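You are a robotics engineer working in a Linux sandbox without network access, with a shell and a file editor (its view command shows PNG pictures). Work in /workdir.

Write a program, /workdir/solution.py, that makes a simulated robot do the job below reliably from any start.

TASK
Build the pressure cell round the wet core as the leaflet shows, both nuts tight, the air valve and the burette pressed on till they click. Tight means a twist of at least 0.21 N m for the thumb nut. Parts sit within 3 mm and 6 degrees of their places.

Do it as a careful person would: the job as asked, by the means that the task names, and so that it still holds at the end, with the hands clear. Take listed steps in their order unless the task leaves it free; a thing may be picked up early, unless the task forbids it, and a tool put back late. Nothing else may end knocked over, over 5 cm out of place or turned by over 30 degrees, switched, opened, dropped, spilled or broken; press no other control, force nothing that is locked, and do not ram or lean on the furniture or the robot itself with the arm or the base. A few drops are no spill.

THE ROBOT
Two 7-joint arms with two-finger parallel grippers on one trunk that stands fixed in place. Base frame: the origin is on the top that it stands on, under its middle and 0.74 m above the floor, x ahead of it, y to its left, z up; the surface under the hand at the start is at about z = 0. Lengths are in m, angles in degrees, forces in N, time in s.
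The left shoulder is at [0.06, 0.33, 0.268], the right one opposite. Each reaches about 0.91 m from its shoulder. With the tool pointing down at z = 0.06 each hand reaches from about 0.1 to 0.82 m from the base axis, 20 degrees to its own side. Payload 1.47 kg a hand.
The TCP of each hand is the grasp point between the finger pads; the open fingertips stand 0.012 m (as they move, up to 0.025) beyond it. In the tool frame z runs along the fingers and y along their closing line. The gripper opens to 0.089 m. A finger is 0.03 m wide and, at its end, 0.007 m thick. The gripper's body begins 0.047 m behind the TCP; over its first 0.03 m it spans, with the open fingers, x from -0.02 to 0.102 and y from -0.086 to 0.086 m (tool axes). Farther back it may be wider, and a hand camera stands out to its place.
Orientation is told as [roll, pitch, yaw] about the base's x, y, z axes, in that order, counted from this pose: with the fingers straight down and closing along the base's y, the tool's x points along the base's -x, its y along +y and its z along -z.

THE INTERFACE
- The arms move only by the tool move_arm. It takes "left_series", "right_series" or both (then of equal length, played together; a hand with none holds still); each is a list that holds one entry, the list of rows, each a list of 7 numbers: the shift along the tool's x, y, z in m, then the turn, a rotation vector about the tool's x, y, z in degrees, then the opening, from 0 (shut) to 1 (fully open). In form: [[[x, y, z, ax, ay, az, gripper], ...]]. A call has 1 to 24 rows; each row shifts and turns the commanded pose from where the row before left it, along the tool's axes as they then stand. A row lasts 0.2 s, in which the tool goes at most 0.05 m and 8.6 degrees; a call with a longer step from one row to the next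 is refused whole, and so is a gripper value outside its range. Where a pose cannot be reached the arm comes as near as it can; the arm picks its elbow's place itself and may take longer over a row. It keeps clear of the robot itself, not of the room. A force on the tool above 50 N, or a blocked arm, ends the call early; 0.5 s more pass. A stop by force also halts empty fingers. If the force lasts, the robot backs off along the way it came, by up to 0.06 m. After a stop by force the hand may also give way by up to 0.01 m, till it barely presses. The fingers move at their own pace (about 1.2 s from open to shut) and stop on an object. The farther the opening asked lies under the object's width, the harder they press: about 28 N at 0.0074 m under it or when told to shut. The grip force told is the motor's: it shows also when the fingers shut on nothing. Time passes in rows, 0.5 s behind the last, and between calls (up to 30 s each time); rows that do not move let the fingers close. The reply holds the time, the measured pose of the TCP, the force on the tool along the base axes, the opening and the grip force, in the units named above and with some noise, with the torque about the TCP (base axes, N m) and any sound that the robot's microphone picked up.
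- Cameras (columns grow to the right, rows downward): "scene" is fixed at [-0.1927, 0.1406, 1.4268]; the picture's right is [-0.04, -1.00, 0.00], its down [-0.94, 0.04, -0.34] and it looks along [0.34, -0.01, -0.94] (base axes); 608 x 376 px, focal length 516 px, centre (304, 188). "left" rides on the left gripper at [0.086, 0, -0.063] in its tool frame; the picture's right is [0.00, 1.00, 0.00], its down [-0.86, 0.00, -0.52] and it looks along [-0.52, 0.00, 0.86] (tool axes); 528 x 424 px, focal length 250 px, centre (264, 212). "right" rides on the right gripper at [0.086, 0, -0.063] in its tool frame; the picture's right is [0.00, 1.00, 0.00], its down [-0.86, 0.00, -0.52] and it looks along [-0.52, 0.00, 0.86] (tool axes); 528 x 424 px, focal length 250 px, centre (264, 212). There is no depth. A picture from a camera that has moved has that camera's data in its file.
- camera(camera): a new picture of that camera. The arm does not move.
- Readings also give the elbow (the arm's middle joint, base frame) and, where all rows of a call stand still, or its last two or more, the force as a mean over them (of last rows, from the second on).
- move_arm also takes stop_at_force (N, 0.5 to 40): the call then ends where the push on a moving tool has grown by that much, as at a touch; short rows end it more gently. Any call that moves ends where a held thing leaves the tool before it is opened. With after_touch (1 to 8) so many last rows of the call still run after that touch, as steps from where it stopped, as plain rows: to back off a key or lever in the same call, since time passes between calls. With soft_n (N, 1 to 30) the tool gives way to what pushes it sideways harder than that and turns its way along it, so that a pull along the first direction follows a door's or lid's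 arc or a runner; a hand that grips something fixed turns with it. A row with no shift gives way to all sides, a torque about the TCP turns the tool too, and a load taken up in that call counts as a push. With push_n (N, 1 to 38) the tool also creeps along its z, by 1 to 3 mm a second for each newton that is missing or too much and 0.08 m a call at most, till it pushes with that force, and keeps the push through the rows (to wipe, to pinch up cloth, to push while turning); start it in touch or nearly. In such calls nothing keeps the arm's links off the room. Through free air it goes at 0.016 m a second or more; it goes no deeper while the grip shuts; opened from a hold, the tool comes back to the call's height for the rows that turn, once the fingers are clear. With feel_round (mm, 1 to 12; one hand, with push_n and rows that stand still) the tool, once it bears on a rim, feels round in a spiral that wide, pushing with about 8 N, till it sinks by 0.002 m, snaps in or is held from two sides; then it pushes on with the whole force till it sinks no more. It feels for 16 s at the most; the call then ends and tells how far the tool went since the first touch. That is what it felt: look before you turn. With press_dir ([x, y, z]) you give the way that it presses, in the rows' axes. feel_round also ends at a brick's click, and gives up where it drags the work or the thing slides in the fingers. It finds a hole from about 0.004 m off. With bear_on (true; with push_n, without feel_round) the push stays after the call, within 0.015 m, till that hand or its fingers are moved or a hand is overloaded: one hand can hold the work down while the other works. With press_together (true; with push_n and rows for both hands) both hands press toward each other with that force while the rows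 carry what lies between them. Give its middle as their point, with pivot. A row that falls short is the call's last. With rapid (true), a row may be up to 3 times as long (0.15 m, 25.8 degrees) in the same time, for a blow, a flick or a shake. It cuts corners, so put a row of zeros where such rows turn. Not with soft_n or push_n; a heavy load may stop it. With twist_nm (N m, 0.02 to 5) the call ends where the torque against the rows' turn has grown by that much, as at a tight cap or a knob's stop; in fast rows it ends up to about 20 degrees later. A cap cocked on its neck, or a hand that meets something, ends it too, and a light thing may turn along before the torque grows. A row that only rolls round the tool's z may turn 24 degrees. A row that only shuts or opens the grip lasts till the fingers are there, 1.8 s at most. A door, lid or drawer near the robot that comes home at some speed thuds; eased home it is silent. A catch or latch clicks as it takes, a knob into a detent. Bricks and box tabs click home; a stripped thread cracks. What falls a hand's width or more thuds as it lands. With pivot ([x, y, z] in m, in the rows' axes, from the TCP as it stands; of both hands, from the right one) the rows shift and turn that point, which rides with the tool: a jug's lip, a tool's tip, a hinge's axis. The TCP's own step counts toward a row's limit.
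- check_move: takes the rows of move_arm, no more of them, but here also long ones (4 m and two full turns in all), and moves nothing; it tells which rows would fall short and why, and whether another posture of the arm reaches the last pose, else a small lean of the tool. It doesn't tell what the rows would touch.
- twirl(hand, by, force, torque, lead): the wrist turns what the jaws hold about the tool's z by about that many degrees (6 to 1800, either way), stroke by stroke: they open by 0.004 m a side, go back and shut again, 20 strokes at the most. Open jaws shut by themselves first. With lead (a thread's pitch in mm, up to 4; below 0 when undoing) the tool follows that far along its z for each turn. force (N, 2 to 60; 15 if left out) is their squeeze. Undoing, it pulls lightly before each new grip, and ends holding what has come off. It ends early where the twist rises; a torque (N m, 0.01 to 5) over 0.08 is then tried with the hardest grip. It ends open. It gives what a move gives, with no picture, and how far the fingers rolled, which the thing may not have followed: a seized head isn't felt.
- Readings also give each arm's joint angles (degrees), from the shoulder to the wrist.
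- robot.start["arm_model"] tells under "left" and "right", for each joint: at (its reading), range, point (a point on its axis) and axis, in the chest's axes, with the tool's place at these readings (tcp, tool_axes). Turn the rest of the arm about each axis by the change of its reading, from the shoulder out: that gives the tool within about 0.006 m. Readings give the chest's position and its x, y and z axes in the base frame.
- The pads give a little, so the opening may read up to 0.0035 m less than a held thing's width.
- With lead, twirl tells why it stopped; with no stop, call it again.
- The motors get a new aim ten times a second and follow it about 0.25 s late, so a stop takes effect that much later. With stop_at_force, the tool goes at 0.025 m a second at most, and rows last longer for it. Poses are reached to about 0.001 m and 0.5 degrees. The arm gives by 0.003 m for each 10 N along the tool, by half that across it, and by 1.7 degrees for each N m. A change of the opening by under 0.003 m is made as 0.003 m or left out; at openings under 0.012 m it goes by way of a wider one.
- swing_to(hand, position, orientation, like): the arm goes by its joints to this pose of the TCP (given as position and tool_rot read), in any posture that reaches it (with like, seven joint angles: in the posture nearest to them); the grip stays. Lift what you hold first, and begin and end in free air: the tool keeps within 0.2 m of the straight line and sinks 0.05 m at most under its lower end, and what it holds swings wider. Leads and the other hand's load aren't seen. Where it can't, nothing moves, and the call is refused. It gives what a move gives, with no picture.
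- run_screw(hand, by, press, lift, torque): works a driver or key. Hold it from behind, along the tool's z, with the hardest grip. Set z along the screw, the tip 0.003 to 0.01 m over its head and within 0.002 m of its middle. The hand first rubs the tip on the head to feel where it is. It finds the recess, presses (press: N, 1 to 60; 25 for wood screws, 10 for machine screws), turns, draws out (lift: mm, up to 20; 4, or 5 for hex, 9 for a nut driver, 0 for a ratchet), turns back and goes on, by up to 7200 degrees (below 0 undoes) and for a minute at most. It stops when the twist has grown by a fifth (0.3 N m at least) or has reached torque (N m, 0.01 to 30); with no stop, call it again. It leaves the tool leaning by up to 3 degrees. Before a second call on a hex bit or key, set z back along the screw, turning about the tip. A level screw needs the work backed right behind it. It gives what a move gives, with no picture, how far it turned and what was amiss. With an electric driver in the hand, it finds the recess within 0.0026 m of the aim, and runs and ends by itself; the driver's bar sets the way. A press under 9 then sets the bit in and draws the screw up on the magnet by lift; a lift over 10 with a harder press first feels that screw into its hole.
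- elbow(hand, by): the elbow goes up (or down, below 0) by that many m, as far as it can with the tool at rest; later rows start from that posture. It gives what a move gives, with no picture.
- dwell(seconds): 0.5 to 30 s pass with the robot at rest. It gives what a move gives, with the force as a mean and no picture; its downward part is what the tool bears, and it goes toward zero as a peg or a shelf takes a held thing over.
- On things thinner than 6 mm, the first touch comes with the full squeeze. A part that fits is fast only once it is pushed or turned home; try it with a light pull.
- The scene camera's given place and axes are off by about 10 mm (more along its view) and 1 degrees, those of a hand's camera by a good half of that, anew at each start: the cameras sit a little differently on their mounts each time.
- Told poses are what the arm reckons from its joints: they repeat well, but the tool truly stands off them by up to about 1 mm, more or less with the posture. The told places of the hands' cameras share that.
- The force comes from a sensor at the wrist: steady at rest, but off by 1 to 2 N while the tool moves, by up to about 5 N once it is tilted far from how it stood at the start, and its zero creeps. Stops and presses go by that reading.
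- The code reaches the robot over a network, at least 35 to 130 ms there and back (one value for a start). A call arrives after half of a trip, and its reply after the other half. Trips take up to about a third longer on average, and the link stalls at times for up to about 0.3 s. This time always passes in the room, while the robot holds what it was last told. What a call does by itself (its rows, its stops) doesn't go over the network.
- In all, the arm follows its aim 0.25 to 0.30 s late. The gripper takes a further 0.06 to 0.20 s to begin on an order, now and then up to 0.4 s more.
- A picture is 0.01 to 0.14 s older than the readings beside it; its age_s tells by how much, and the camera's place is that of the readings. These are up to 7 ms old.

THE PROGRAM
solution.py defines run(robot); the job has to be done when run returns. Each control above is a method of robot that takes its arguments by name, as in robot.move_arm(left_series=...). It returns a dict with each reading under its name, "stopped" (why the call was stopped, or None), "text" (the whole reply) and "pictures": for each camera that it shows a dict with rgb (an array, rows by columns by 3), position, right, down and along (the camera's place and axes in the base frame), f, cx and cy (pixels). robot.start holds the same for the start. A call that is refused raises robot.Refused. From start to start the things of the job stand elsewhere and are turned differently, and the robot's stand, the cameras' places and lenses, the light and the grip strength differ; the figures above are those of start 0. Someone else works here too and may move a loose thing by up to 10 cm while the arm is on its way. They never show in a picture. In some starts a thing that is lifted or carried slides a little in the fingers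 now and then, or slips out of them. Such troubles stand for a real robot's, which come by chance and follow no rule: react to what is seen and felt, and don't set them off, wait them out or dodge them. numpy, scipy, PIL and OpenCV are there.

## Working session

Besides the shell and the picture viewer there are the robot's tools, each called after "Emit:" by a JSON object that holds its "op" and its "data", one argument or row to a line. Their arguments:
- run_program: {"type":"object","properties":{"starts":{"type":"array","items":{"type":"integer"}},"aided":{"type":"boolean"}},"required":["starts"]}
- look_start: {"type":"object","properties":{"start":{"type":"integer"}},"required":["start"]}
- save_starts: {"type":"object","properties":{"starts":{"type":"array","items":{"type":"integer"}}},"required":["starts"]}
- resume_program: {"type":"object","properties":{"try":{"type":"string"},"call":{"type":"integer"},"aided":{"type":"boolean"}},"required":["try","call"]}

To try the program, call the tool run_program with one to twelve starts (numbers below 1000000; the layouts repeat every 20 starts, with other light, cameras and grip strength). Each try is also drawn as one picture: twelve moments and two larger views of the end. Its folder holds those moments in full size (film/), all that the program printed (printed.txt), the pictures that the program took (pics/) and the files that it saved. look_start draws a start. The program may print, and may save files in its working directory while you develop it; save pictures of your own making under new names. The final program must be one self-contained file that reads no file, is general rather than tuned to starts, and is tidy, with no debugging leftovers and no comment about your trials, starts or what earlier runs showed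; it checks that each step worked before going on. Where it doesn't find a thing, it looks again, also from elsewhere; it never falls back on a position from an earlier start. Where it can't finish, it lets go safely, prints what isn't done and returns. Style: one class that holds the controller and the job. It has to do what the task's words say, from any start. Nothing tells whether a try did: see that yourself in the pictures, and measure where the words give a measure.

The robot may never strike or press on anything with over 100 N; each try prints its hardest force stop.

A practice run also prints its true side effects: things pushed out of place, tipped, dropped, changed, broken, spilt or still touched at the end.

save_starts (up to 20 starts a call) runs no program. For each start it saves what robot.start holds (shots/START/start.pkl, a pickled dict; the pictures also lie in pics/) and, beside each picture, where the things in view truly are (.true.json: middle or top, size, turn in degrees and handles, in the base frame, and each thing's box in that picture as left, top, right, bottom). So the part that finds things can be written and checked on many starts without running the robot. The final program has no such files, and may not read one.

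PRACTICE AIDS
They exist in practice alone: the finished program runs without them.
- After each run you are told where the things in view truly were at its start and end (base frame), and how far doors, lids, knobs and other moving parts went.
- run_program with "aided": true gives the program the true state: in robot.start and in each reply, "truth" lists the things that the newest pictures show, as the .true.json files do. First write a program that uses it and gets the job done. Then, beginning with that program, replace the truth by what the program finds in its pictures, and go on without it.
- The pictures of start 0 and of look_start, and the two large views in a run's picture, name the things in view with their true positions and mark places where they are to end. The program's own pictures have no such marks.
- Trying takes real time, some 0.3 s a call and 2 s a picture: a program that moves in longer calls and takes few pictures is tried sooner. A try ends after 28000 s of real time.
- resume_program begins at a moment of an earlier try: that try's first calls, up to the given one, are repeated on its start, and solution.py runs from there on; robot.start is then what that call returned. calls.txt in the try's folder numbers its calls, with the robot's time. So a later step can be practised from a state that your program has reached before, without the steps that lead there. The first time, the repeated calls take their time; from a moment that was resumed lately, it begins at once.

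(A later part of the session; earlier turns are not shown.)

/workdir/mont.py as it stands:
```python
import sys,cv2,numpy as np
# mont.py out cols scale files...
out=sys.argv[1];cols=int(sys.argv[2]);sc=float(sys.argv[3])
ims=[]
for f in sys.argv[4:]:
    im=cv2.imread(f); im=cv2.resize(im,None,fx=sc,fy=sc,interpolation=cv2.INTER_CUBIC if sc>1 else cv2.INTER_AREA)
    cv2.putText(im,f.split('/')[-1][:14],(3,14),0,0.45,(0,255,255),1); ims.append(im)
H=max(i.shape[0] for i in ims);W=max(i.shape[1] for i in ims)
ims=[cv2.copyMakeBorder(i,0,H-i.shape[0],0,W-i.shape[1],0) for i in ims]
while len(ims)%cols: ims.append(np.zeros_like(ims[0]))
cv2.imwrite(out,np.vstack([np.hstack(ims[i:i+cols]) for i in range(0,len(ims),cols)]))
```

Emit:
{"op": "run_program", "data": {
  "starts": [0]
}}

```text
start 0: the program ran to its end; ended at 87 s after 79 calls; force stops 1, the hardest at 50 N; side effects: none; picture: runs/005_start0/film.png
truly, at the start (base frame, m): porous disc middle [0.224, 0.134, 0.006], turned 146.0 degrees; seal sleeve middle [0.362, 0.457, 0.008], turned -158.0 degrees; wet core middle [0.564, 0.235, 0.025], turned -22.0 degrees; seal collar middle [0.727, 0.204, 0.007], turned 145.0 degrees; cell head middle [0.469, 0.087, 0.018], turned 92.0 degrees; spacer middle [0.159, -0.078, 0.005], turned 176.0 degrees; spacer middle [0.109, 0.219, 0.005], turned -148.0 degrees; air valve middle [0.285, 0.247, 0.011], turned -129.0 degrees; burette middle [0.319, -0.134, 0.064], turned 134.0 degrees; thumb nut middle [0.202, 0.023, 0.008], turned -122.0 degrees; thumb nut middle [0.243, -0.042, 0.008], turned -68.0 degrees; leaflet middle [0.532, -0.123, 0.133], turned -130.0 degrees
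truly, at the end (base frame, m): porous disc middle [0.224, 0.134, 0.006], turned 146.0 degrees; seal sleeve middle [0.362, 0.457, 0.008], turned -158.0 degrees; wet core middle [0.564, 0.235, 0.025], turned -22.0 degrees; seal collar middle [0.727, 0.204, 0.007], turned 145.0 degrees; cell head middle [0.469, 0.087, 0.018], turned 92.0 degrees; spacer middle [0.159, -0.078, 0.005], turned 176.0 degrees; spacer middle [0.109, 0.219, 0.005], turned -148.0 degrees; air valve middle [0.285, 0.247, 0.011], turned -129.0 degrees; burette middle [0.319, -0.134, 0.064], turned 134.0 degrees; thumb nut middle [0.202, 0.023, 0.008], turned -122.0 degrees; thumb nut middle [0.243, -0.042, 0.008], turned -68.0 degrees
0.3458] [1.0, -6.3, -135.9] None [-98.5, 74.1, 175.6, 144.6, 0.4, 105.0, 124.4]
[ 0.31044115 -0.11917564  0.17828346] [0.0917, 0.213, 0.272] [0.8, -6.5, -135.8] None [-78.5, 87.6, 165.8, 158.6, -11.4, 102.8, 141.3]
[ 0.29825621 -0.0980707   0.14140802] [0.0932, 0.214, 0.2694] [0.7, -8.7, -135.8] None [-79.2, 90.1, 164.2, 159.5, -11.6, 102.7, 140.7]
[ 0.319 -0.134  0.25 ] [0.0362, 0.1611, 0.3563] [0.9, 20.4, -135.5] None [-59.9, 44.5, 175.4, 130.9, -11.2, 112.4, 159.1]
[ 0.243 -0.042  0.25 ] [0.1021, 0.2528, 0.3974] [0.9, 20.0, -135.6] None [-60.7, 61.6, 174.8, 129.7, -15.1, 129.8, 154.0]
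[ 0.25962173 -0.07078968  0.05613729] [0.1107, 0.2603, 0.337] [0.7, 26.9, -135.6] None [-60.9, 64.8, 174.7, 142.5, -16.8, 126.9, 154.9]
[ 0.24696749 -0.04887189  0.06247962] [0.1279, 0.2775, 0.3466] [0.8, -3.6, -135.6] None [-63.2, 89.7, 167.0, 141.0, -15.1, 124.1, 151.7]
[ 0.243 -0.042  0.25 ] [0.1184, 0.2719, 0.5337] [0.8, 5.5, -135.7] None [-61.2, 53.5, 172.8, 96.6, -13.5, 140.9, 148.8]
[0.224 0.134 0.25 ] [0.2842, 0.3331, 0.5501] [0.5, 5.4, -135.7] None [-51.7, 58.0, 162.8, 80.6, -43.0, 155.3, 124.4]
[0.24062173 0.10521032 0.05413729] [0.2762, 0.3214, 0.3521] [1.0, 26.9, -135.3] None [-54.5, 85.3, 160.4, 137.3, -47.4, 147.2, 136.7]
[0.22796749 0.12712811 0.06047962] [0.2937, 0.3388, 0.361] [1.0, -3.5, -136.1] None [-56.1, 96.1, 157.8, 121.6, -40.6, 144.0, 134.1]
[0.224 0.134 0.25 ] [0.2843, 0.3329, 0.5505] [0.5, 5.3, -135.7] None [-51.7, 57.9, 162.7, 80.5, -42.9, 155.3, 124.4]
[0.285 0.247 0.25 ] [0.4085, 0.3022, 0.5579] [0.5, 5.4, -135.7] None [-42.6, 50.7, 146.7, 64.2, -66.5, 149.9, 98.3]
[0.30162173 0.21821032 0.05913729] [0.3994, 0.2897, 0.3645] [0.9, 26.9, -135.2] None [-53.0, 80.4, 145.4, 125.6, -72.2, 140.5, 117.2]
[0.28896749 0.24012811 0.06547962] [0.4177, 0.3072, 0.374] [0.7, -3.6, -135.9] None [-51.7, 86.3, 145.3, 104.5, -60.0, 139.0, 114.8]
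[0.285 0.247 0.25 ] [0.4091, 0.3017, 0.5579] [0.7, 5.6, -135.9] None [-43.0, 50.5, 146.5, 64.3, -66.3, 149.4, 97.8]
[ 0.159 -0.078  0.25 ] [0.129, 0.3366, 0.5382] [-2.3, 5.1, -168.4] None [-78.2, 57.8, 175.4, 94.7, -14.0, 146.1, 99.7]
[ 0.15322733 -0.11073842  0.05313729] [0.1298, 0.3363, 0.5345] [-2.2, 5.0, -168.3] None [-76.7, 58.5, 175.3, 95.7, -14.0, 146.0, 101.3]
[ 0.15762211 -0.08581443  0.05947962] [0.1556, 0.3415, 0.5337] [-2.7, -25.1, -166.8] None [-79.2, 60.6, 153.6, 92.4, 4.0, 143.7, 102.6]
[ 0.159 -0.078  0.25 ] [0.1912, 0.3438, 0.6419] [-2.6, -19.4, -167.1] None [-77.0, 14.9, 113.9, 29.0, -0.4, 171.4, 51.4]
```

```bash
cd /workdir; head -32 runs/005_start0/printed.txt; python3 mont.py v/m.png 4 0.9 $(ls runs/005_start0/pics/*_left.png | sed -n 2,17p)
```

```text
[ 0.25 -0.45  0.4 ] [0.2502, -0.4503, 0.3995] [0.1, 0.0, 0.0] None [49.2, -67.3, -29.2, 121.9, -30.7, 118.6, -158.9]
[0.4  0.2  0.33] [0.3996, 0.1996, 0.3304] [0.1, -0.1, 0.0] None [-56.1, -47.2, 51.2, 119.5, 34.8, 93.7, 166.7]
[0.35713039 0.18       0.19114182] [0.3568, 0.1796, 0.1913] [0.0, 0.1, 0.0] None [-46.5, -56.9, 60.2, 142.8, 47.6, 79.5, 165.7]
[0.43578041 0.18       0.19297521] [0.4359, 0.1795, 0.1934] [0.1, 29.3, 0.0] None [-98.8, -44.5, 96.1, 103.3, 38.7, 104.8, 166.0]
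[0.42530057 0.15469943 0.19297521] [0.4256, 0.1549, 0.1937] [-0.2, 29.3, -45.2] None [-85.9, -41.2, 99.2, 104.8, 23.0, 94.7, 138.1]
[0.38061222 0.19938778 0.1654268 ] [0.3808, 0.1998, 0.1663] [0.0, -0.1, -44.9] None [-43.7, -40.9, 60.5, 144.7, 39.3, 64.4, 125.1]
[0.35779941 0.22220059 0.13195946] [0.3572, 0.2222, 0.1319] [0.0, -23.9, -45.1] None [-25.1, -46.7, 45.5, 168.1, 67.8, 46.8, 101.7]
[0.4        0.22286961 0.19114182] [0.4002, 0.2231, 0.1918] [0.0, 0.1, -90.0] None [-38.5, -31.6, 51.1, 141.3, 27.2, 62.7, 84.7]
[0.42755605 0.21284002 0.19114182] [0.4273, 0.2125, 0.1915] [0.0, 0.1, -130.1] None [-33.6, -20.7, 48.2, 136.9, 17.9, 58.5, 53.1]
[0.36568925 0.23942797 0.23400019] [0.3662, 0.2388, 0.2343] [0.1, 0.2, -60.2] None [-40.5, -46.0, 45.9, 141.7, 31.9, 76.3, 106.7]
[0.33137849 0.18       0.23400019] [0.3315, 0.1796, 0.2344] [0.3, -0.2, 0.2] None [-44.9, -64.2, 52.5, 141.0, 45.3, 90.1, 165.3]
[0.36968661 0.14968661 0.19114182] [0.3436, 0.1708, 0.2212] [-0.1, 0.0, 14.2] None [-51.9, -69.5, 56.9, 139.5, 51.9, 93.9, 175.4]
[0.4        0.13713039 0.19114182] [0.3436, 0.1709, 0.2212] [-0.1, 0.0, 14.2] None [-51.9, -69.5, 56.9, 139.5, 51.9, 93.8, 175.3]
[0.4  0.2  0.33] [0.405, 0.1853, 0.3605] [0.0, 0.0, -75.9] None [-47.0, -36.7, 48.7, 113.5, 26.7, 92.4, 100.6]
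[0.362 0.457 0.25 ] [0.6446, 0.285, 0.2807] [-0.2, 0.0, -75.8] None [-133.4, -35.8, 117.4, 77.5, 31.4, 85.2, 90.4]
[0.39524346 0.457      0.05613729] [0.6534, 0.2539, 0.0873] [0.2, 21.2, -76.0] None [-127.9, -57.8, 122.1, 81.3, 27.8, 70.7, 100.0]
[0.36993498 0.457      0.06247962] [0.6469, 0.2778, 0.093] [0.1, -9.0, -75.8] None [-137.6, -41.3, 130.2, 97.9, 46.6, 59.6, 78.5]
[0.362 0.457 0.25 ] [0.6444, 0.2853, 0.2814] [0.1, -0.2, -75.9] None [-134.5, -33.8, 120.3, 78.2, 29.1, 83.9, 91.4]
[0.564 0.235 0.25 ] [0.4784, 0.0353, 0.2805] [0.0, 0.3, -136.1] None [-95.6, -10.4, 126.5, 100.4, 8.5, 73.5, 72.9]
[0.58062173 0.20621032 0.07813729] [0.4543, 0.012, 0.1085] [0.0, 21.2, -135.8] None [-86.7, -24.4, 129.9, 119.4, -3.9, 44.4, 92.8]
[0.56796749 0.22812811 0.08447962] [0.4734, 0.0297, 0.1153] [0.0, -9.1, -136.1] None [-111.4, -21.6, 141.1, 113.6, 27.4, 55.0, 58.3]
[0.564 0.235 0.25 ] [0.4781, 0.0352, 0.2803] [0.2, 0.0, -135.8] None [-101.3, -9.1, 133.0, 100.6, 7.0, 73.2, 74.2]
[0.727 0.204 0.25 ] [0.4886, -0.13, 0.281] [0.1, 0.0, -135.8] None [-111.9, -37.2, 144.2, 62.0, 20.8, 86.5, 81.1]
[0.74362173 0.17521032 0.05513729] [0.473, -0.1463, 0.1523] [0.9, 14.5, -136.0] stopped in row 5 (left hand): the force on the tool passed its limit at 50 N (the readings are from after the stop); the commanded pose is now the measured one [-99.0, -42.3, 141.0, 79.7, 11.6, 65.6, 89.1]
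[0.73096749 0.19712811 0.06147962] [0.4917, -0.1269, 0.1544] [0.6, -15.4, -136.1] None [-118.1, -38.7, 150.8, 79.7, 35.3, 70.9, 68.6]
[0.727 0.204 0.25 ] [0.5122, -0.1056, 0.3422] [0.6, -6.6, -135.8] None [-123.7, -40.9, 145.6, 44.2, 28.7, 100.3, 78.2]
[0.469 0.087 0.25 ] [0.3351, 0.1157, 0.3357] [4.0, -5.3, -165.9] None [-106.8, 30.0, 149.8, 123.4, -8.1, 82.4, 61.6]
[0.469      0.05375654 0.06613729] [0.2897, 0.0922, 0.1549] [3.7, 15.5, -164.5] None [-100.8, 31.3, 152.9, 157.9, -37.7, 47.7, 94.8]
[0.469      0.07906502 0.07247962] [0.3146, 0.0983, 0.16] [3.9, -14.1, -166.8] None [-86.4, 26.1, 123.5, 143.3, -9.3, 57.4, 60.1]
[0.469 0.087 0.25 ] [0.3354, 0.1157, 0.3356] [4.2, -5.1, -166.1] None [-93.2, 35.2, 141.0, 123.2, -15.1, 83.9, 68.4]
[ 0.319 -0.134  0.25 ] [0.085, 0.2078, 0.3458] [1.0, -6.3, -135.9] None [-98.5, 74.1, 175.6, 144.6, 0.4, 105.0, 124.4]
[ 0.31044115 -0.11917564  0.17828346] [0.0917, 0.213, 0.272] [0.8, -6.5, -135.8] None [-78.5, 87.6, 165.8, 158.6, -11.4, 102.8, 141.3]
```

View /workdir/v/m.png

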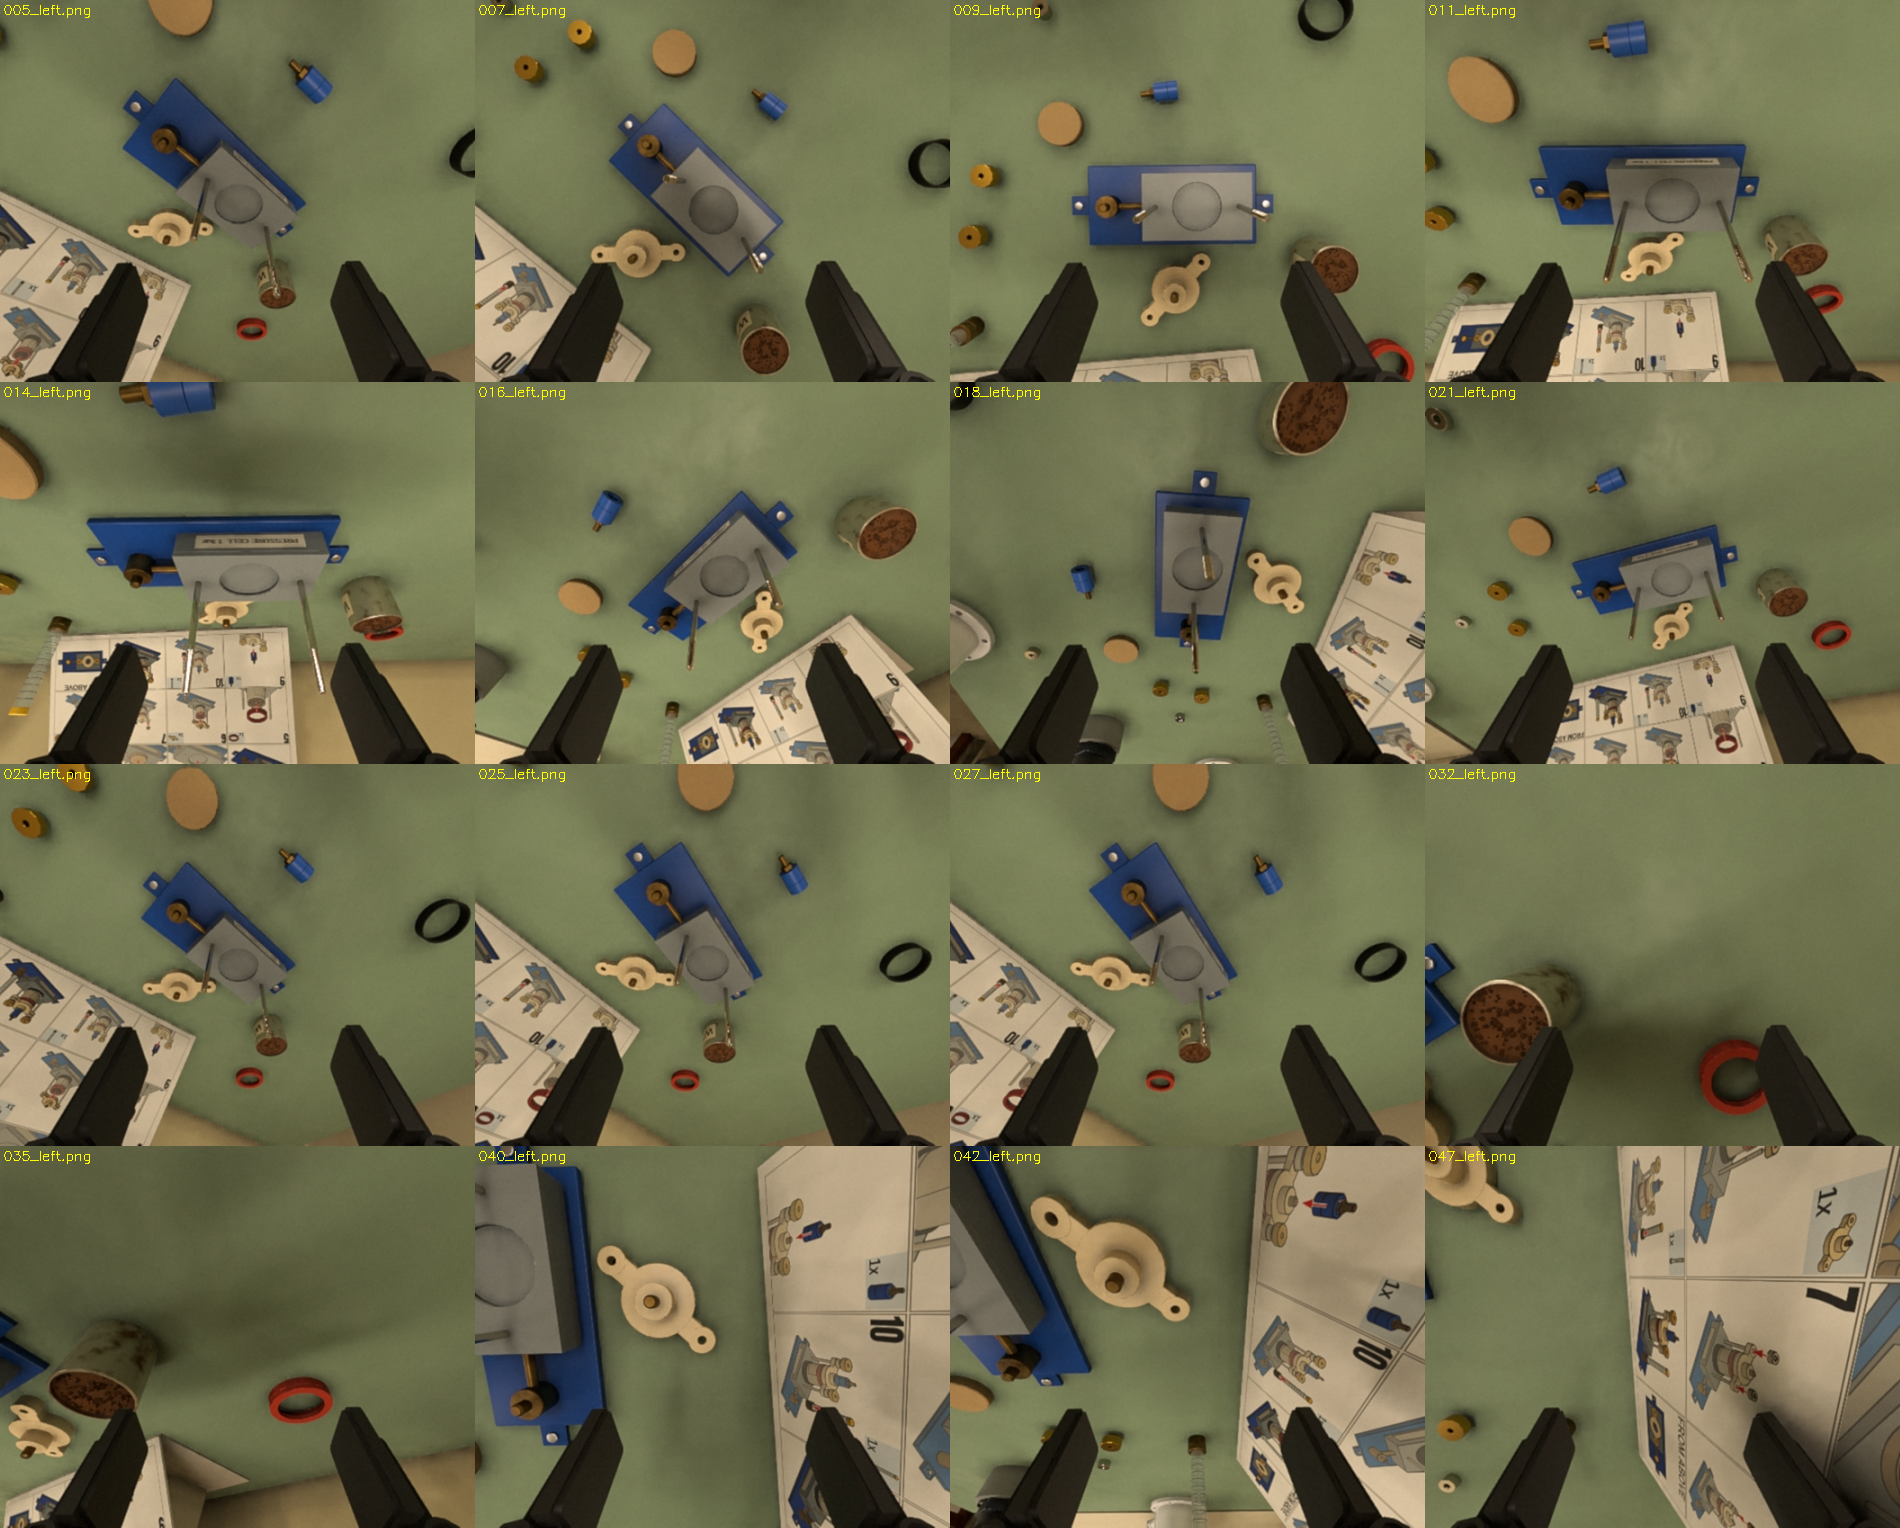

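```bash
cd /workdir; cat > lib1.py <<'E'
import numpy as np, cv2, time, pickle
from scipy.spatial.transform import Rotation as Rot
np.set_printoptions(precision=4,suppress=True,linewidth=160)
R0=np.diag([-1.,1,-1])
def rpy(r,p,y): return Rot.from_euler('xyz',[r,p,y],degrees=True).as_matrix()@R0
def torpy(R): return Rot.from_matrix(R@R0).as_euler('xyz',degrees=True)
def rod(v): return cv2.Rodrigues(np.asarray(v,float))[0]
def rvec(R): return Rot.from_matrix(R).as_rotvec()
def tip(w): return 0.012+np.sqrt(0.055**2-(0.035465-(0.0889-w)/2)**2)-0.042039
LOG=[]
class C:
    def __init__(s,robot):
        s.r=robot; s.last=robot.start; s.m=robot.start.get('arm_model')
        s.g={h:1. if s.last[h+'_gripper_width']>0.085 else s.last[h+'_gripper_width']/0.0889 for h in ('left','right')}
        s.aim={h:s.pose(h) for h in ('left','right')}
    def pose(s,h): return np.array(s.last[h+'_position']),rpy(*s.last[h+'_tool_rot'])
    def q(s,h): return np.array(s.last[h+'_joint angles'])
    def fk(s,h,q):
        m=s.m[h];R=np.eye(3);t=np.array([0,0,0.268]);A=[];P=[]
        for i in range(7):
            a=R@m['axis'][i];p=R@m['point'][i]+t;A.append(a);P.append(p)
            Ri=rod(a*np.radians(q[i]-m['at'][i]));R=Ri@R;t=Ri@(t-p)+p
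        return R@m['tcp']+t,R@np.array(m['tool_axes']).T,np.array(A),np.array(P)
    def ik(s,h,p,R,j3=0):
        sg=-1 if h=='left' else 1
        az=np.degrees(np.arctan2(p[1]+sg*0.33,p[0]-0.06)); yaw=np.degrees(np.arctan2(R[1,1],R[0,1]))-90
        q=np.array([sg*az-j3,-10,j3,120,0,70,(-sg*(yaw-az+180)+180)%360-180.])
        free=[0,1,3,4,5,6]
        for it in range(60):
            t,Rt,A,P=s.fk(h,q)
            e=np.r_[p-t,0.3*rvec(R@Rt.T)]
            if np.linalg.norm(e)<1e-4: break
            J=np.vstack([np.cross(A,t-P).T,0.3*A.T])[:,free]
            d=J.T@np.linalg.solve(J@J.T+1e-4*np.eye(6),e)
            q[free]+=np.degrees(d*min(1,0.4/np.abs(d).max()))
        else: return None
        q[6]=(q[6]+180)%360-180
        rg=np.array(s.m[h]['range'])
        return q if (q>rg[:,0]+2).all() and (q<rg[:,1]-2).all() else None
    def swing(s,h,p,R,j3=0):
        p=np.array(p,float);q=s.ik(h,p,R,j3)
        if q is None: print('no ik',p); return False
        t0=s.last['clock']
        try: s.last=s.r.swing_to(hand=h,position=p.tolist(),orientation=torpy(R).tolist(),like=q.tolist())
        except s.r.Refused as e: print('refused',p,e); return False
        print('swing',p,s.last[h+'_position'],s.last[h+'_tool_rot'],q.round(0),s.q(h),round(s.last['clock']-t0,1),s.last['stopped'])
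        s.aim[h]=(p,R); return True
    def rows(s,h,p,R,step=0.04):
        p0,R1=s.aim[h]
        rv=rvec(R1.T@R)
        n=int(max(1,np.ceil(np.linalg.norm(p-p0)/step),np.ceil(np.degrees(np.linalg.norm(rv))/8)))
        rows=[];Rc=R1
        for i in range(n):
            rows.append(list(map(float,[*(Rc.T@(p-p0)/n),*np.degrees(rv/n),s.g[h]])))
            Rc=Rc@rod(rv/n)
        return rows
    def go(s,h,p,R=None,step=0.04,rest=0,quiet=False,**k):
        p=np.array(p,float); R=s.aim[h][1] if R is None else R
        rows=s.rows(h,p,R,step)+[[0,0,0,0,0,0,s.g[h]]]*rest
        for i in range(0,len(rows),24):
            s.last=s.r.move_arm(**{h+'_series':[rows[i:i+24]]},**k)
            if s.last['stopped']: break
        s.aim[h]=(p,R);pm,Rm=s.pose(h)
        if s.last['stopped'] or 'push_n' in k or 'soft_n' in k or np.linalg.norm(pm-p)>0.004 or np.linalg.norm(rvec(Rm.T@R))>0.03: s.aim[h]=(pm,Rm)
        if not quiet: print('go',p,s.last[h+'_position'],s.last[h+'_tool_rot'],'F',s.last[h+'_wrist_force'],s.last['stopped'])
    def grip(s,h,w):
        s.g[h]=float(np.clip(w/0.0889,0,1))
        s.last=s.r.move_arm(**{h+'_series':[[[0,0,0,0,0,0,s.g[h]]]]})
        print('grip',w,s.last[h+'_gripper_width'],s.last[h+'_finger_force'],s.last[h+'_wrist_force'],s.last['stopped'])
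    def campose(s,P,yaw,down,d):
        v=np.array([np.cos(np.radians(yaw))*np.cos(np.radians(down)),np.sin(np.radians(yaw))*np.cos(np.radians(down)),-np.sin(np.radians(down))])
        R=rpy(0,-(90-down-31.1),yaw)
        return np.array(P)-v*d-R@np.array([0.086,0,-0.063]),R
    def snap(s,h,tag=''):
        r=s.r.camera(camera=h); s.last=r
        LOG.append((h,tag,{k:v for k,v in r.items() if k!='pictures'},r['pictures'][h]))
    def dump(s): pickle.dump(LOG,open('log.pkl','wb'))
E
cp lib1.py solution.py; cat >> solution.py <<'E'
def run(robot):
    c=C(robot)
    h='left'
    c.swing('right',[0.25,-0.28,0.38],rpy(0,0,-70))
    print(c.last['text'])
    c.swing(h,[0.4,0.2,0.3],rpy(0,0,-60))
    for i in range(3):
        c.last=robot.dwell(seconds=0.5); print(c.last['left_position'],c.last['left_tool_rot'])
    for d in ([0.05,0,0],[0,0,-0.05],[0.0003,0,0],[0.0003,0,0],[0,-0.0003,0],[0,0.03,0.03]):
        c.go(h,c.aim[h][0]+d)
        for i in range(3):
            c.last=robot.dwell(seconds=0.5); print('   ',c.last['left_position'],c.last['left_tool_rot'])
    for n,h,P,yaw in (('sleeve','left',[0.362,0.457,0.008],-60),('core','left',[0.564,0.235,0.03],-90),('collar','left',[0.727,0.204,0.007],-60),('head','left',[0.469,0.087,0.018],-130),('valve','left',[0.285,0.247,0.011],-60),('disc','left',[0.224,0.134,0.006],-100),('burette','left',[0.319,-0.134,0.07],-80),('nut','left',[0.243,-0.042,0.008],-100),('spacer','left',[0.159,-0.078,0.005],-130)):
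        if not c.swing(h,[P[0],P[1],0.25],rpy(0,0,yaw)): continue
        for dn,d in (((59,0.2),(30,0.17)) if n=='burette' else ((85,0.135),(55,0.13),(30,0.13))):
            if n in('head','disc','valve') and dn==30: continue
            c.go(h,*c.campose(P,yaw,dn,d),rest=2); c.snap(h,n)
        c.go(h,[P[0],P[1],0.25],rpy(0,0,yaw))
    for p,yaw in (([0.2,0.0,0.25],-180),([0.15,0.12,0.25],-130),([0.17,-0.12,0.25],-220),([0.2,0.0,0.4],-180)):
        if c.swing(h,p,rpy(0,0,yaw)):
            c.go(h,c.aim[h][0],rest=1); c.snap(h,'pole')
    c.dump()
E
```

```text
(no output)
```

Emit:
{"op": "run_program", "data": {
  "starts": [0]
}}

```text
start 0: the program crashed; ended at 116 s after 96 calls; force stops 0; side effects: none; picture: runs/006_start0/film.png
truly, at the start (base frame, m): porous disc middle [0.224, 0.134, 0.006], turned 146.0 degrees; seal sleeve middle [0.362, 0.457, 0.008], turned -158.0 degrees; wet core middle [0.564, 0.235, 0.025], turned -22.0 degrees; seal collar middle [0.727, 0.204, 0.007], turned 145.0 degrees; cell head middle [0.469, 0.087, 0.018], turned 92.0 degrees; spacer middle [0.159, -0.078, 0.005], turned 176.0 degrees; spacer middle [0.109, 0.219, 0.005], turned -148.0 degrees; air valve middle [0.285, 0.247, 0.011], turned -129.0 degrees; burette middle [0.319, -0.134, 0.064], turned 134.0 degrees; thumb nut middle [0.202, 0.023, 0.008], turned -122.0 degrees; thumb nut middle [0.243, -0.042, 0.008], turned -68.0 degrees; leaflet middle [0.532, -0.123, 0.133], turned -130.0 degrees
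truly, at the end (base frame, m): porous disc middle [0.26, 0.062, 0.006], turned 148.0 degrees; wet core middle [0.564, 0.235, 0.025], turned -22.0 degrees; seal collar middle [0.727, 0.204, 0.007], turned 145.0 degrees; spacer middle [0.159, -0.078, 0.005], turned 176.0 degrees; spacer middle [0.109, 0.219, 0.005], turned -148.0 degrees; air valve middle [0.285, 0.247, 0.011], turned -129.0 degrees; burette middle [0.319, -0.134, 0.064], turned 134.0 degrees; thumb nut middle [0.202, 0.023, 0.008], turned -122.0 degrees; thumb nut middle [0.243, -0.042, 0.008], turned -68.0 degrees; leaflet middle [0.532, -0.123, 0.133], turned -130.0 degrees
0.0] F [-0.2, -0.1, 0.2] None
go [0.2213 0.1187 0.0555] [0.2222, 0.1186, 0.0558] [0.3, -3.8, -100.2] F [0.1, -0.2, -0.2] None
go [0.224 0.134 0.25 ] [0.2246, 0.134, 0.2506] [0.1, -0.3, -100.2] F [-0.1, 0.1, 0.2] None
swing [ 0.319 -0.134  0.25 ] [0.3192, -0.1337, 0.2503] [-0.2, 0.1, -80.0] [ 61.  11.   0. 100.   0.  69. 161.] [ 55.6  11.2   5.7  99.5  -1.   69.5 161.5] 2.7 None
go [ 0.316  -0.1171  0.1783] [0.3157, -0.1167, 0.1786] [-0.2, 0.1, -80.0] F [-0.1, -0.1, -0.2] None
go [ 0.3118 -0.0931  0.1414] [0.3118, -0.0932, 0.1413] [0.0, -28.8, -80.0] F [-0.2, 0.0, 0.0] None
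go [ 0.319 -0.134  0.25 ] [0.3198, -0.1333, 0.2493] [0.0, 0.1, -79.8] F [0.0, -0.3, -0.5] None
swing [ 0.243 -0.042  0.25 ] [0.2427, -0.0422, 0.2502] [-0.1, 0.0, -100.1] [ 64. -11.   0. 125.   0.  66. 144.] [ 57.2 -11.3   6.1 125.2   1.4  66.1 142.5] 1.4 None
go [ 0.2364 -0.0792  0.0481] [0.2367, -0.0796, 0.0481] [0.2, 26.0, -100.2] F [-0.1, -0.2, 0.0] None
go [ 0.2403 -0.0573  0.0575] [0.2406, -0.0576, 0.0579] [-0.1, -4.1, -100.1] F [0.1, -0.4, 0.0] None
go [ 0.2442 -0.0353  0.0594] [0.2447, -0.0356, 0.0594] [-0.2, -28.9, -99.9] F [0.2, -0.1, 0.1] None
go [ 0.243 -0.042  0.25 ] [0.2433, -0.0413, 0.2502] [0.5, 0.1, -99.6] F [0.0, -0.3, 0.1] None
swing [ 0.159 -0.078  0.25 ] [0.1595, -0.0786, 0.2495] [0.2, 0.0, -130.1] [ 76. -10.   0. 124.   0.  66. 126.] [ 73.5 -10.3   2.7 124.4   0.3  65.7 126. ] 1.6 None
go [ 0.1347 -0.1069  0.0451] [0.1382, -0.103, 0.0734] [0.1, 22.5, -130.2] F [0.1, 0.0, -0.2] None
go [ 0.149  -0.0899  0.0545] [0.1489, -0.09, 0.0542] [-0.1, -4.1, -129.8] F [0.1, -0.3, 0.1] None
go [ 0.1634 -0.0728  0.0564] [0.1636, -0.0731, 0.0562] [-0.1, -28.8, -129.8] F [0.0, -0.3, -0.4] None
go [ 0.159 -0.078  0.25 ] [0.1597, -0.0775, 0.2501] [0.0, -0.3, -129.6] F [-0.1, -0.2, 0.3] None
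swing [0.2  0.   0.25] [0.2001, -0.0004, 0.2503] [0.2, 0.0, 179.9] [ 67. -22.   0. 135.   0.  67.  67.] [ 64.1 -22.5   2.5 135.4   1.2  66.9  65.9] 1.9 None
go [0.2  0.   0.25] [0.2001, -0.0004, 0.2502] [0.2, 0.0, -180.0] F [0.2, -0.3, 0.1] None
Traceback (most recent call last):
  File "solution.py", line 97, in run
    if c.swing(h,p,rpy(0,0,yaw)):
       ~~~~~~~^^^^^^^^^^^^^^^^^^
  File "solution.py", line 43, in swing
    t0=s.last['clock']
       ~~~~~~^^^^^^^^^
KeyError: 'clock'
```

```bash
cd /workdir; sed -i "s/r=s.r.camera(camera=h); s.last=r$/r=s.r.camera(camera=h)/; s/for k,v in r.items() if k!='pictures'},r\['pictures'\]/for k,v in s.last.items() if k!='pictures'},r['pictures']/" lib1.py; sed -n '1p;20,58p' runs/006_start0/printed.txt | cut -c1-200; python3 - <<'E'
import cv2,glob,os
os.system('rm -f v/L0*')
for f in sorted(glob.glob('runs/006_start0/pics/*_left.png'))[1:]:
    im=cv2.imread(f)[::-1,::-1]; cv2.imwrite('v/L'+os.path.basename(f),im[122:302,164:364] if '_left' in f else im)
E
python3 mont.py v/m.png 6 1.6 v/L*
```

```text
swing [ 0.25 -0.28  0.38] [0.2496, -0.2797, 0.3795] [0.1, 0.0, -70.0] [ 15. -53.   0. 132.  -0. 101. -95.] [ 14.5 -52.9   0.1 132.2   0.2 100.6 -95.4] 1.7 None
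chest axes: [[1.0, -0.0002, 0.0], [0.0002, 1.0, 0.0], [0.0, 0.0, 1.0]]
swing [0.4 0.2 0.3] [0.3999, 0.2004, 0.3] [0.1, -0.1, -59.9] [ 21. -22.   0. 127.   0.  75. 141.] [ 20.1 -22.5   0.6 127.2   0.2  75.2 140.7] 2.7 None
[0.4002, 0.2005, 0.3002] [0.0, -0.1, -59.8]
[0.4002, 0.2005, 0.3002] [0.0, -0.1, -59.8]
[0.4002, 0.2005, 0.3001] [0.0, -0.1, -59.8]
go [0.45 0.2  0.3 ] [0.4505, 0.2003, 0.3002] [-0.1, 0.0, -59.9] F [0.3, -0.1, -0.3] None
    [0.45, 0.2003, 0.3002] [0.0, -0.1, -59.9]
    [0.45, 0.2003, 0.3001] [0.0, -0.1, -59.9]
    [0.45, 0.2003, 0.3001] [0.0, -0.1, -59.9]
go [0.45 0.2  0.25] [0.4499, 0.2002, 0.2504] [0.0, -0.1, -59.9] F [0.0, -0.1, 0.1] None
    [0.4497, 0.2003, 0.2502] [0.0, -0.1, -59.9]
    [0.4498, 0.2003, 0.2502] [0.0, -0.1, -59.9]
    [0.4498, 0.2003, 0.2502] [0.0, -0.1, -59.9]
go [0.4503 0.2    0.25  ] [0.4508, 0.2003, 0.25] [0.0, -0.1, -59.9] F [0.3, -0.3, 0.0] None
    [0.4508, 0.2002, 0.25] [0.0, -0.1, -59.9]
    [0.4508, 0.2002, 0.25] [0.0, -0.1, -59.9]
    [0.4508, 0.2002, 0.25] [0.0, -0.1, -59.9]
go [0.4506 0.2    0.25  ] [0.4508, 0.2002, 0.25] [0.0, -0.1, -59.9] F [0.1, -0.2, -0.1] None
    [0.4508, 0.2002, 0.25] [0.0, -0.1, -59.9]
    [0.4508, 0.2002, 0.25] [0.0, -0.1, -59.9]
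    [0.4508, 0.2002, 0.25] [0.0, -0.1, -59.9]
go [0.4506 0.1997 0.25  ] [0.4508, 0.2002, 0.25] [0.0, -0.1, -59.9] F [-0.1, -0.1, -0.1] None
    [0.4508, 0.2002, 0.25] [0.0, -0.1, -59.9]
    [0.4508, 0.2002, 0.25] [0.0, -0.1, -59.9]
    [0.4508, 0.2002, 0.25] [0.0, -0.1, -59.9]
go [0.4506 0.2297 0.28  ] [0.4507, 0.2299, 0.2798] [0.0, -0.2, -59.9] F [0.1, -0.1, 0.0] None
    [0.4508, 0.2297, 0.2797] [0.0, -0.1, -59.8]
    [0.4508, 0.2297, 0.2797] [0.0, -0.1, -59.9]
    [0.4508, 0.2296, 0.2797] [0.0, -0.1, -59.9]
swing [0.362 0.457 0.25 ] [0.3631, 0.4565, 0.25] [0.0, -0.1, -59.9] [-23. -29.   0. 140.   0.  69.  97.] [-23.1 -28.7   0.2 140.3   0.3  68.5  97.2] 2.4 None
go [0.3809 0.4243 0.0481] [0.3805, 0.4249, 0.0483] [0.2, 25.8, -59.7] F [0.1, 0.2, 0.0] None
go [0.3698 0.4436 0.0575] [0.3694, 0.4435, 0.0575] [0.0, -4.0, -59.9] F [-0.1, -0.1, 0.0] None
go [0.3586 0.4629 0.0594] [0.3589, 0.4632, 0.0601] [0.0, -28.8, -60.0] F [-0.1, 0.3, -0.3] None
go [0.362 0.457 0.25 ] [0.3614, 0.4568, 0.2505] [0.2, 0.2, -60.2] F [-0.2, 0.1, -0.3] None
swing [0.564 0.235 0.25 ] [0.5644, 0.2348, 0.2498] [-0.2, 0.1, -89.9] [ 11.   7.   0. 104.   0.  68. 101.] [ 10.9   7.7  -0.2 104.    0.   68.6 100.8] 1.8 None
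go [0.564  0.1973 0.0701] [0.5642, 0.1976, 0.0703] [0.0, 26.2, -89.9] F [0.1, 0.2, 0.1] None
go [0.564  0.2195 0.0795] [0.5642, 0.2196, 0.0797] [0.1, -3.8, -90.1] F [0.0, -0.4, -0.2] None
go [0.564  0.2418 0.0814] [0.5637, 0.2418, 0.0817] [0.0, -28.9, -89.9] F [-0.2, -0.1, -0.2] None
go [0.564 0.235 0.25 ] [0.5632, 0.2357, 0.2495] [0.1, 0.0, -89.7] F [-0.1, 0.0, -0.5] None
```

View /workdir/v/m.png

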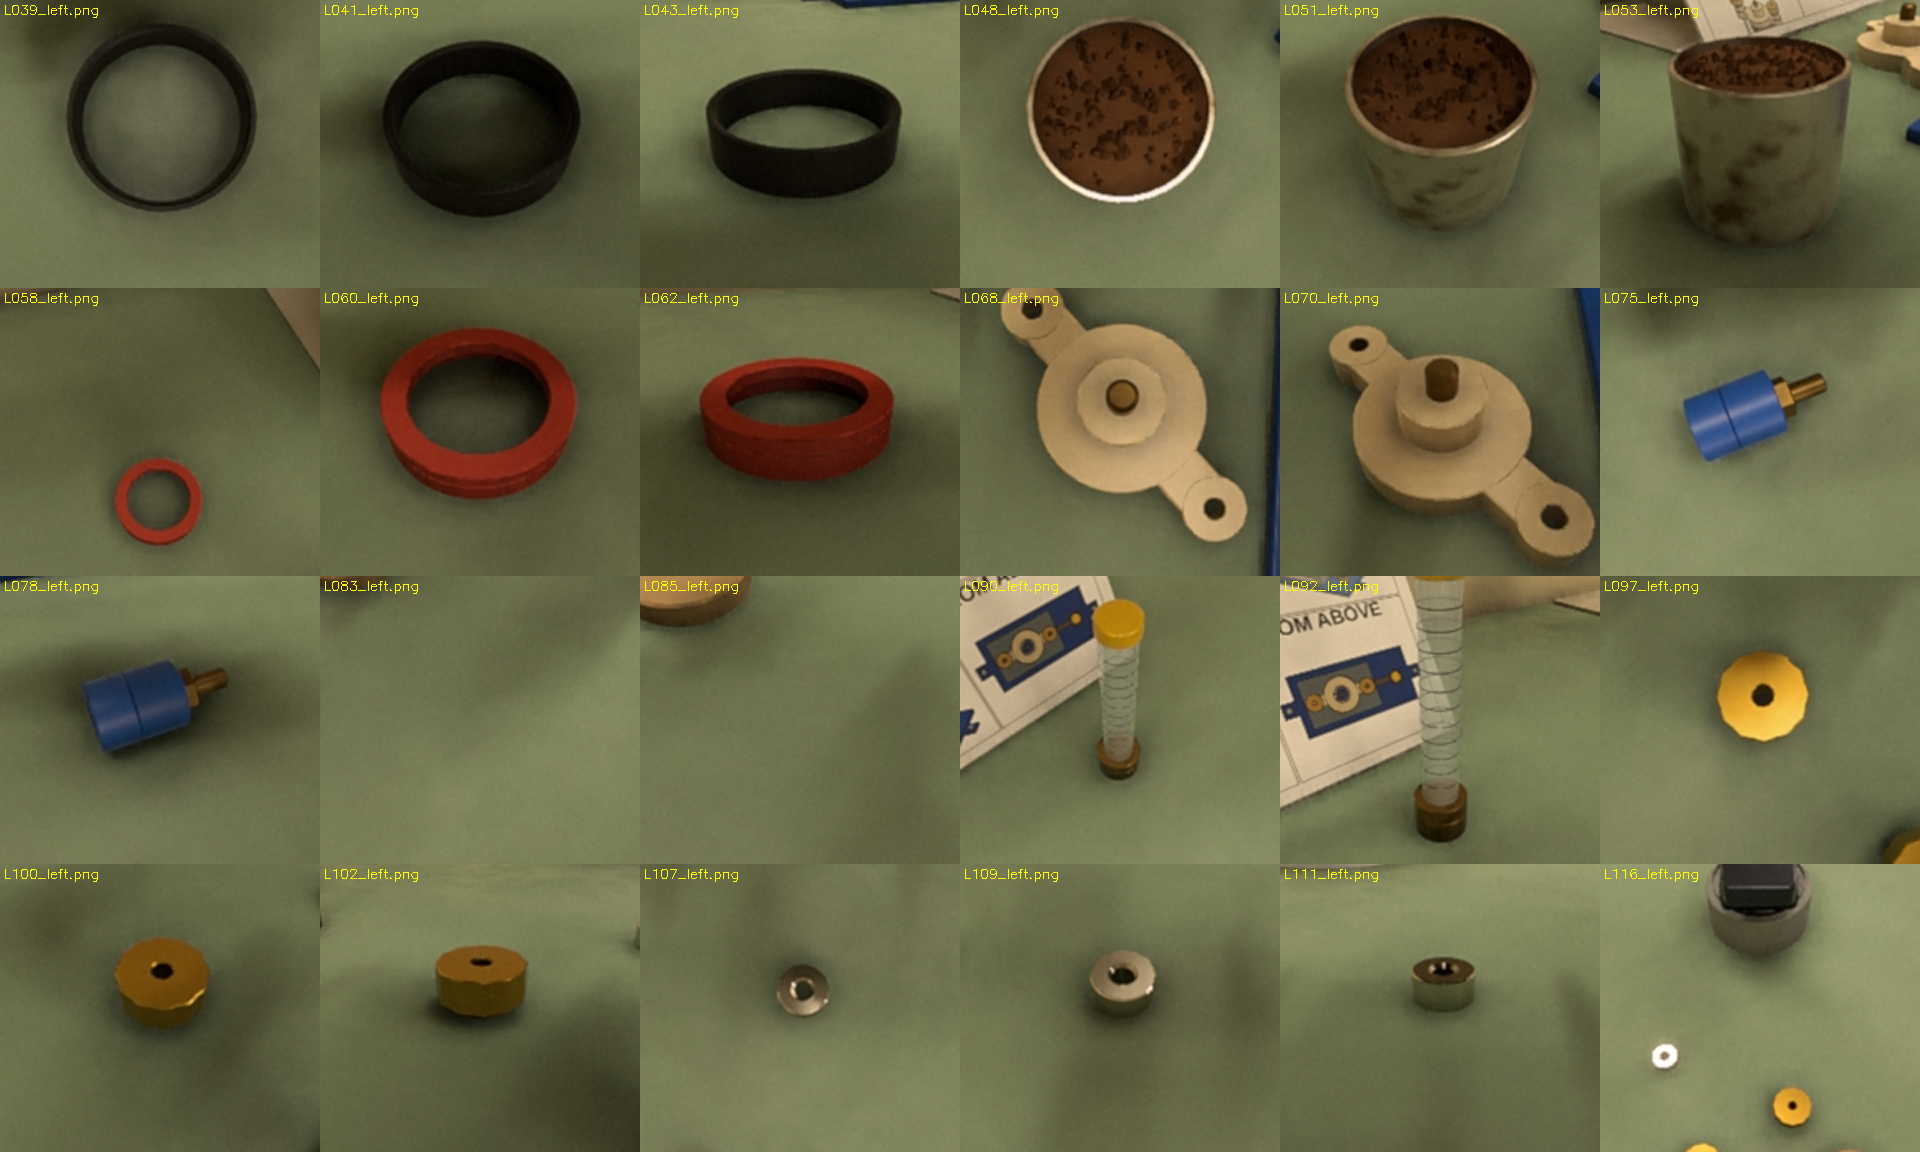

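```bash
cd /workdir; cat > dv.py <<'E'
import numpy as np, cv2, json, glob, pickle
from scipy.spatial.transform import Rotation as Rot
from scipy.optimize import least_squares
np.set_printoptions(precision=4,suppress=True,linewidth=160)
def rod(v): return cv2.Rodrigues(np.asarray(v,float))[0]
def load(f):
    j=json.load(open(f[:-4]+'.json')); R=np.array([j['right'],j['down'],j['along']]).T
    u,_,vt=np.linalg.svd(R)
    return dict(rgb=cv2.imread(f)[:,:,::-1].astype(np.float32),p=np.array(j['position']),R=u@vt,f=j['f'],c=np.array([j['cx'],j['cy']]),name=f)
def proj(v,cal,X,k=0,fs=1):
    Y=(X-v['p']-v['R']@cal[:3])@(v['R']@rod(cal[3:6]))
    x=Y[...,:2]/Y[...,2:]
    return x*(1+k*(x**2).sum(-1,keepdims=True))*v['f']*fs+v['c']-0.5
E
python3 - <<'E'
from dv import *
R0=np.diag([-1.,1,-1])
M=[]
for s in range(20):
    d=pickle.load(open(f'shots/{s}/start.pkl','rb'))
    for h in('left','right'):
        R=Rot.from_euler('xyz',d[h+'_tool_rot'],degrees=True).as_matrix()@R0
        p=d['pictures'][h]
        M.append(np.r_[R.T@(p['position']-d[h+'_position']),R.T@p['along'],R.T@p['right']])
M=np.array(M);print(np.round(M.mean(0),5).tolist(),M.std(0))
# feature based check of lens
for run in ('runs/004_start8','runs/005_start0'):
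    V=[load(f) for f in sorted(glob.glob(run+'/pics/*_left.png'))[1:22]]
    sift=cv2.SIFT_create(2000,contrastThreshold=0.02)
    K=[sift.detectAndCompute(cv2.cvtColor(v['rgb'].astype(np.uint8),cv2.COLOR_RGB2GRAY),None) for v in V]
    P=[]
    def epi(a,b,xa,xb,cal,k,fs):
        def ray(v,x):
            x=(x-v['c']+0.5)/(v['f']*fs); x=x*(1-k*(x**2).sum(1,keepdims=True))
            r=np.c_[x,np.ones(len(x))]@(v['R']@rod(cal[3:6])).T
            return r/np.linalg.norm(r,axis=1,keepdims=True), v['p']+v['R']@cal[:3]
        ra,pa=ray(a,xa);rb,pb=ray(b,xb);t=(pb-pa)/np.linalg.norm(pb-pa)
        n=np.cross(t,ra);n2=np.cross(t,rb)
        return (n*rb).sum(1)/np.sqrt((n**2).sum(1)+(n2**2).sum(1))*250
    for i in range(len(V)):
        for j in range(i):
            if np.linalg.norm(V[i]['p']-V[j]['p'])<0.02: continue
            m=[a for a,b in cv2.BFMatcher().knnMatch(K[i][1],K[j][1],k=2) if a.distance<0.7*b.distance]
            if len(m)<8: continue
            xa=np.array([K[i][0][a.queryIdx].pt for a in m]);xb=np.array([K[j][0][a.trainIdx].pt for a in m])
            ok=(np.abs(epi(V[i],V[j],xa,xb,np.zeros(6),0,1))<8)&(np.linalg.norm(xa-xb,axis=1)>3)
            P.append((i,j,xa[ok]-0.25,xb[ok]-0.25))
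    def res(x,full): return np.concatenate([epi(V[i],V[j],a,b,x,x[6]*full,1+x[7]*full) for i,j,a,b in P]+[x[:3]/0.005])
    for full in (0,1):
        r=least_squares(res,np.zeros(8),args=(full,),loss='cauchy',f_scale=0.4,x_scale=0.01)
        print(run,len(r.fun),r.x,np.median(np.abs(r.fun)))
E
```

```text
[0.08611, 1e-05, -0.06354, -0.51742, -7e-05, 0.85574, -0.00013, 1.0, 0.0] [0.0009 0.0006 0.0011 0.0009 0.0009 0.0006 0.0007 0.     0.0009]
runs/004_start8 8697 [ 0.0024 -0.0032  0.004   0.0165  0.0036 -0.0076  0.      0.    ] 0.17583967324104385
runs/004_start8 8697 [ 0.0026  0.0009 -0.0046  0.0225  0.0038 -0.0076  0.0006  0.0672] 0.17742869340647233
runs/005_start0 3091 [ 0.0001 -0.0076  0.0039  0.0061 -0.0034  0.0067  0.      0.    ] 0.21116687787709185
runs/005_start0 3091 [ 0.0001 -0.0071  0.0048  0.0077 -0.0035  0.0075  0.0008 -0.0051] 0.20484321457713506
```

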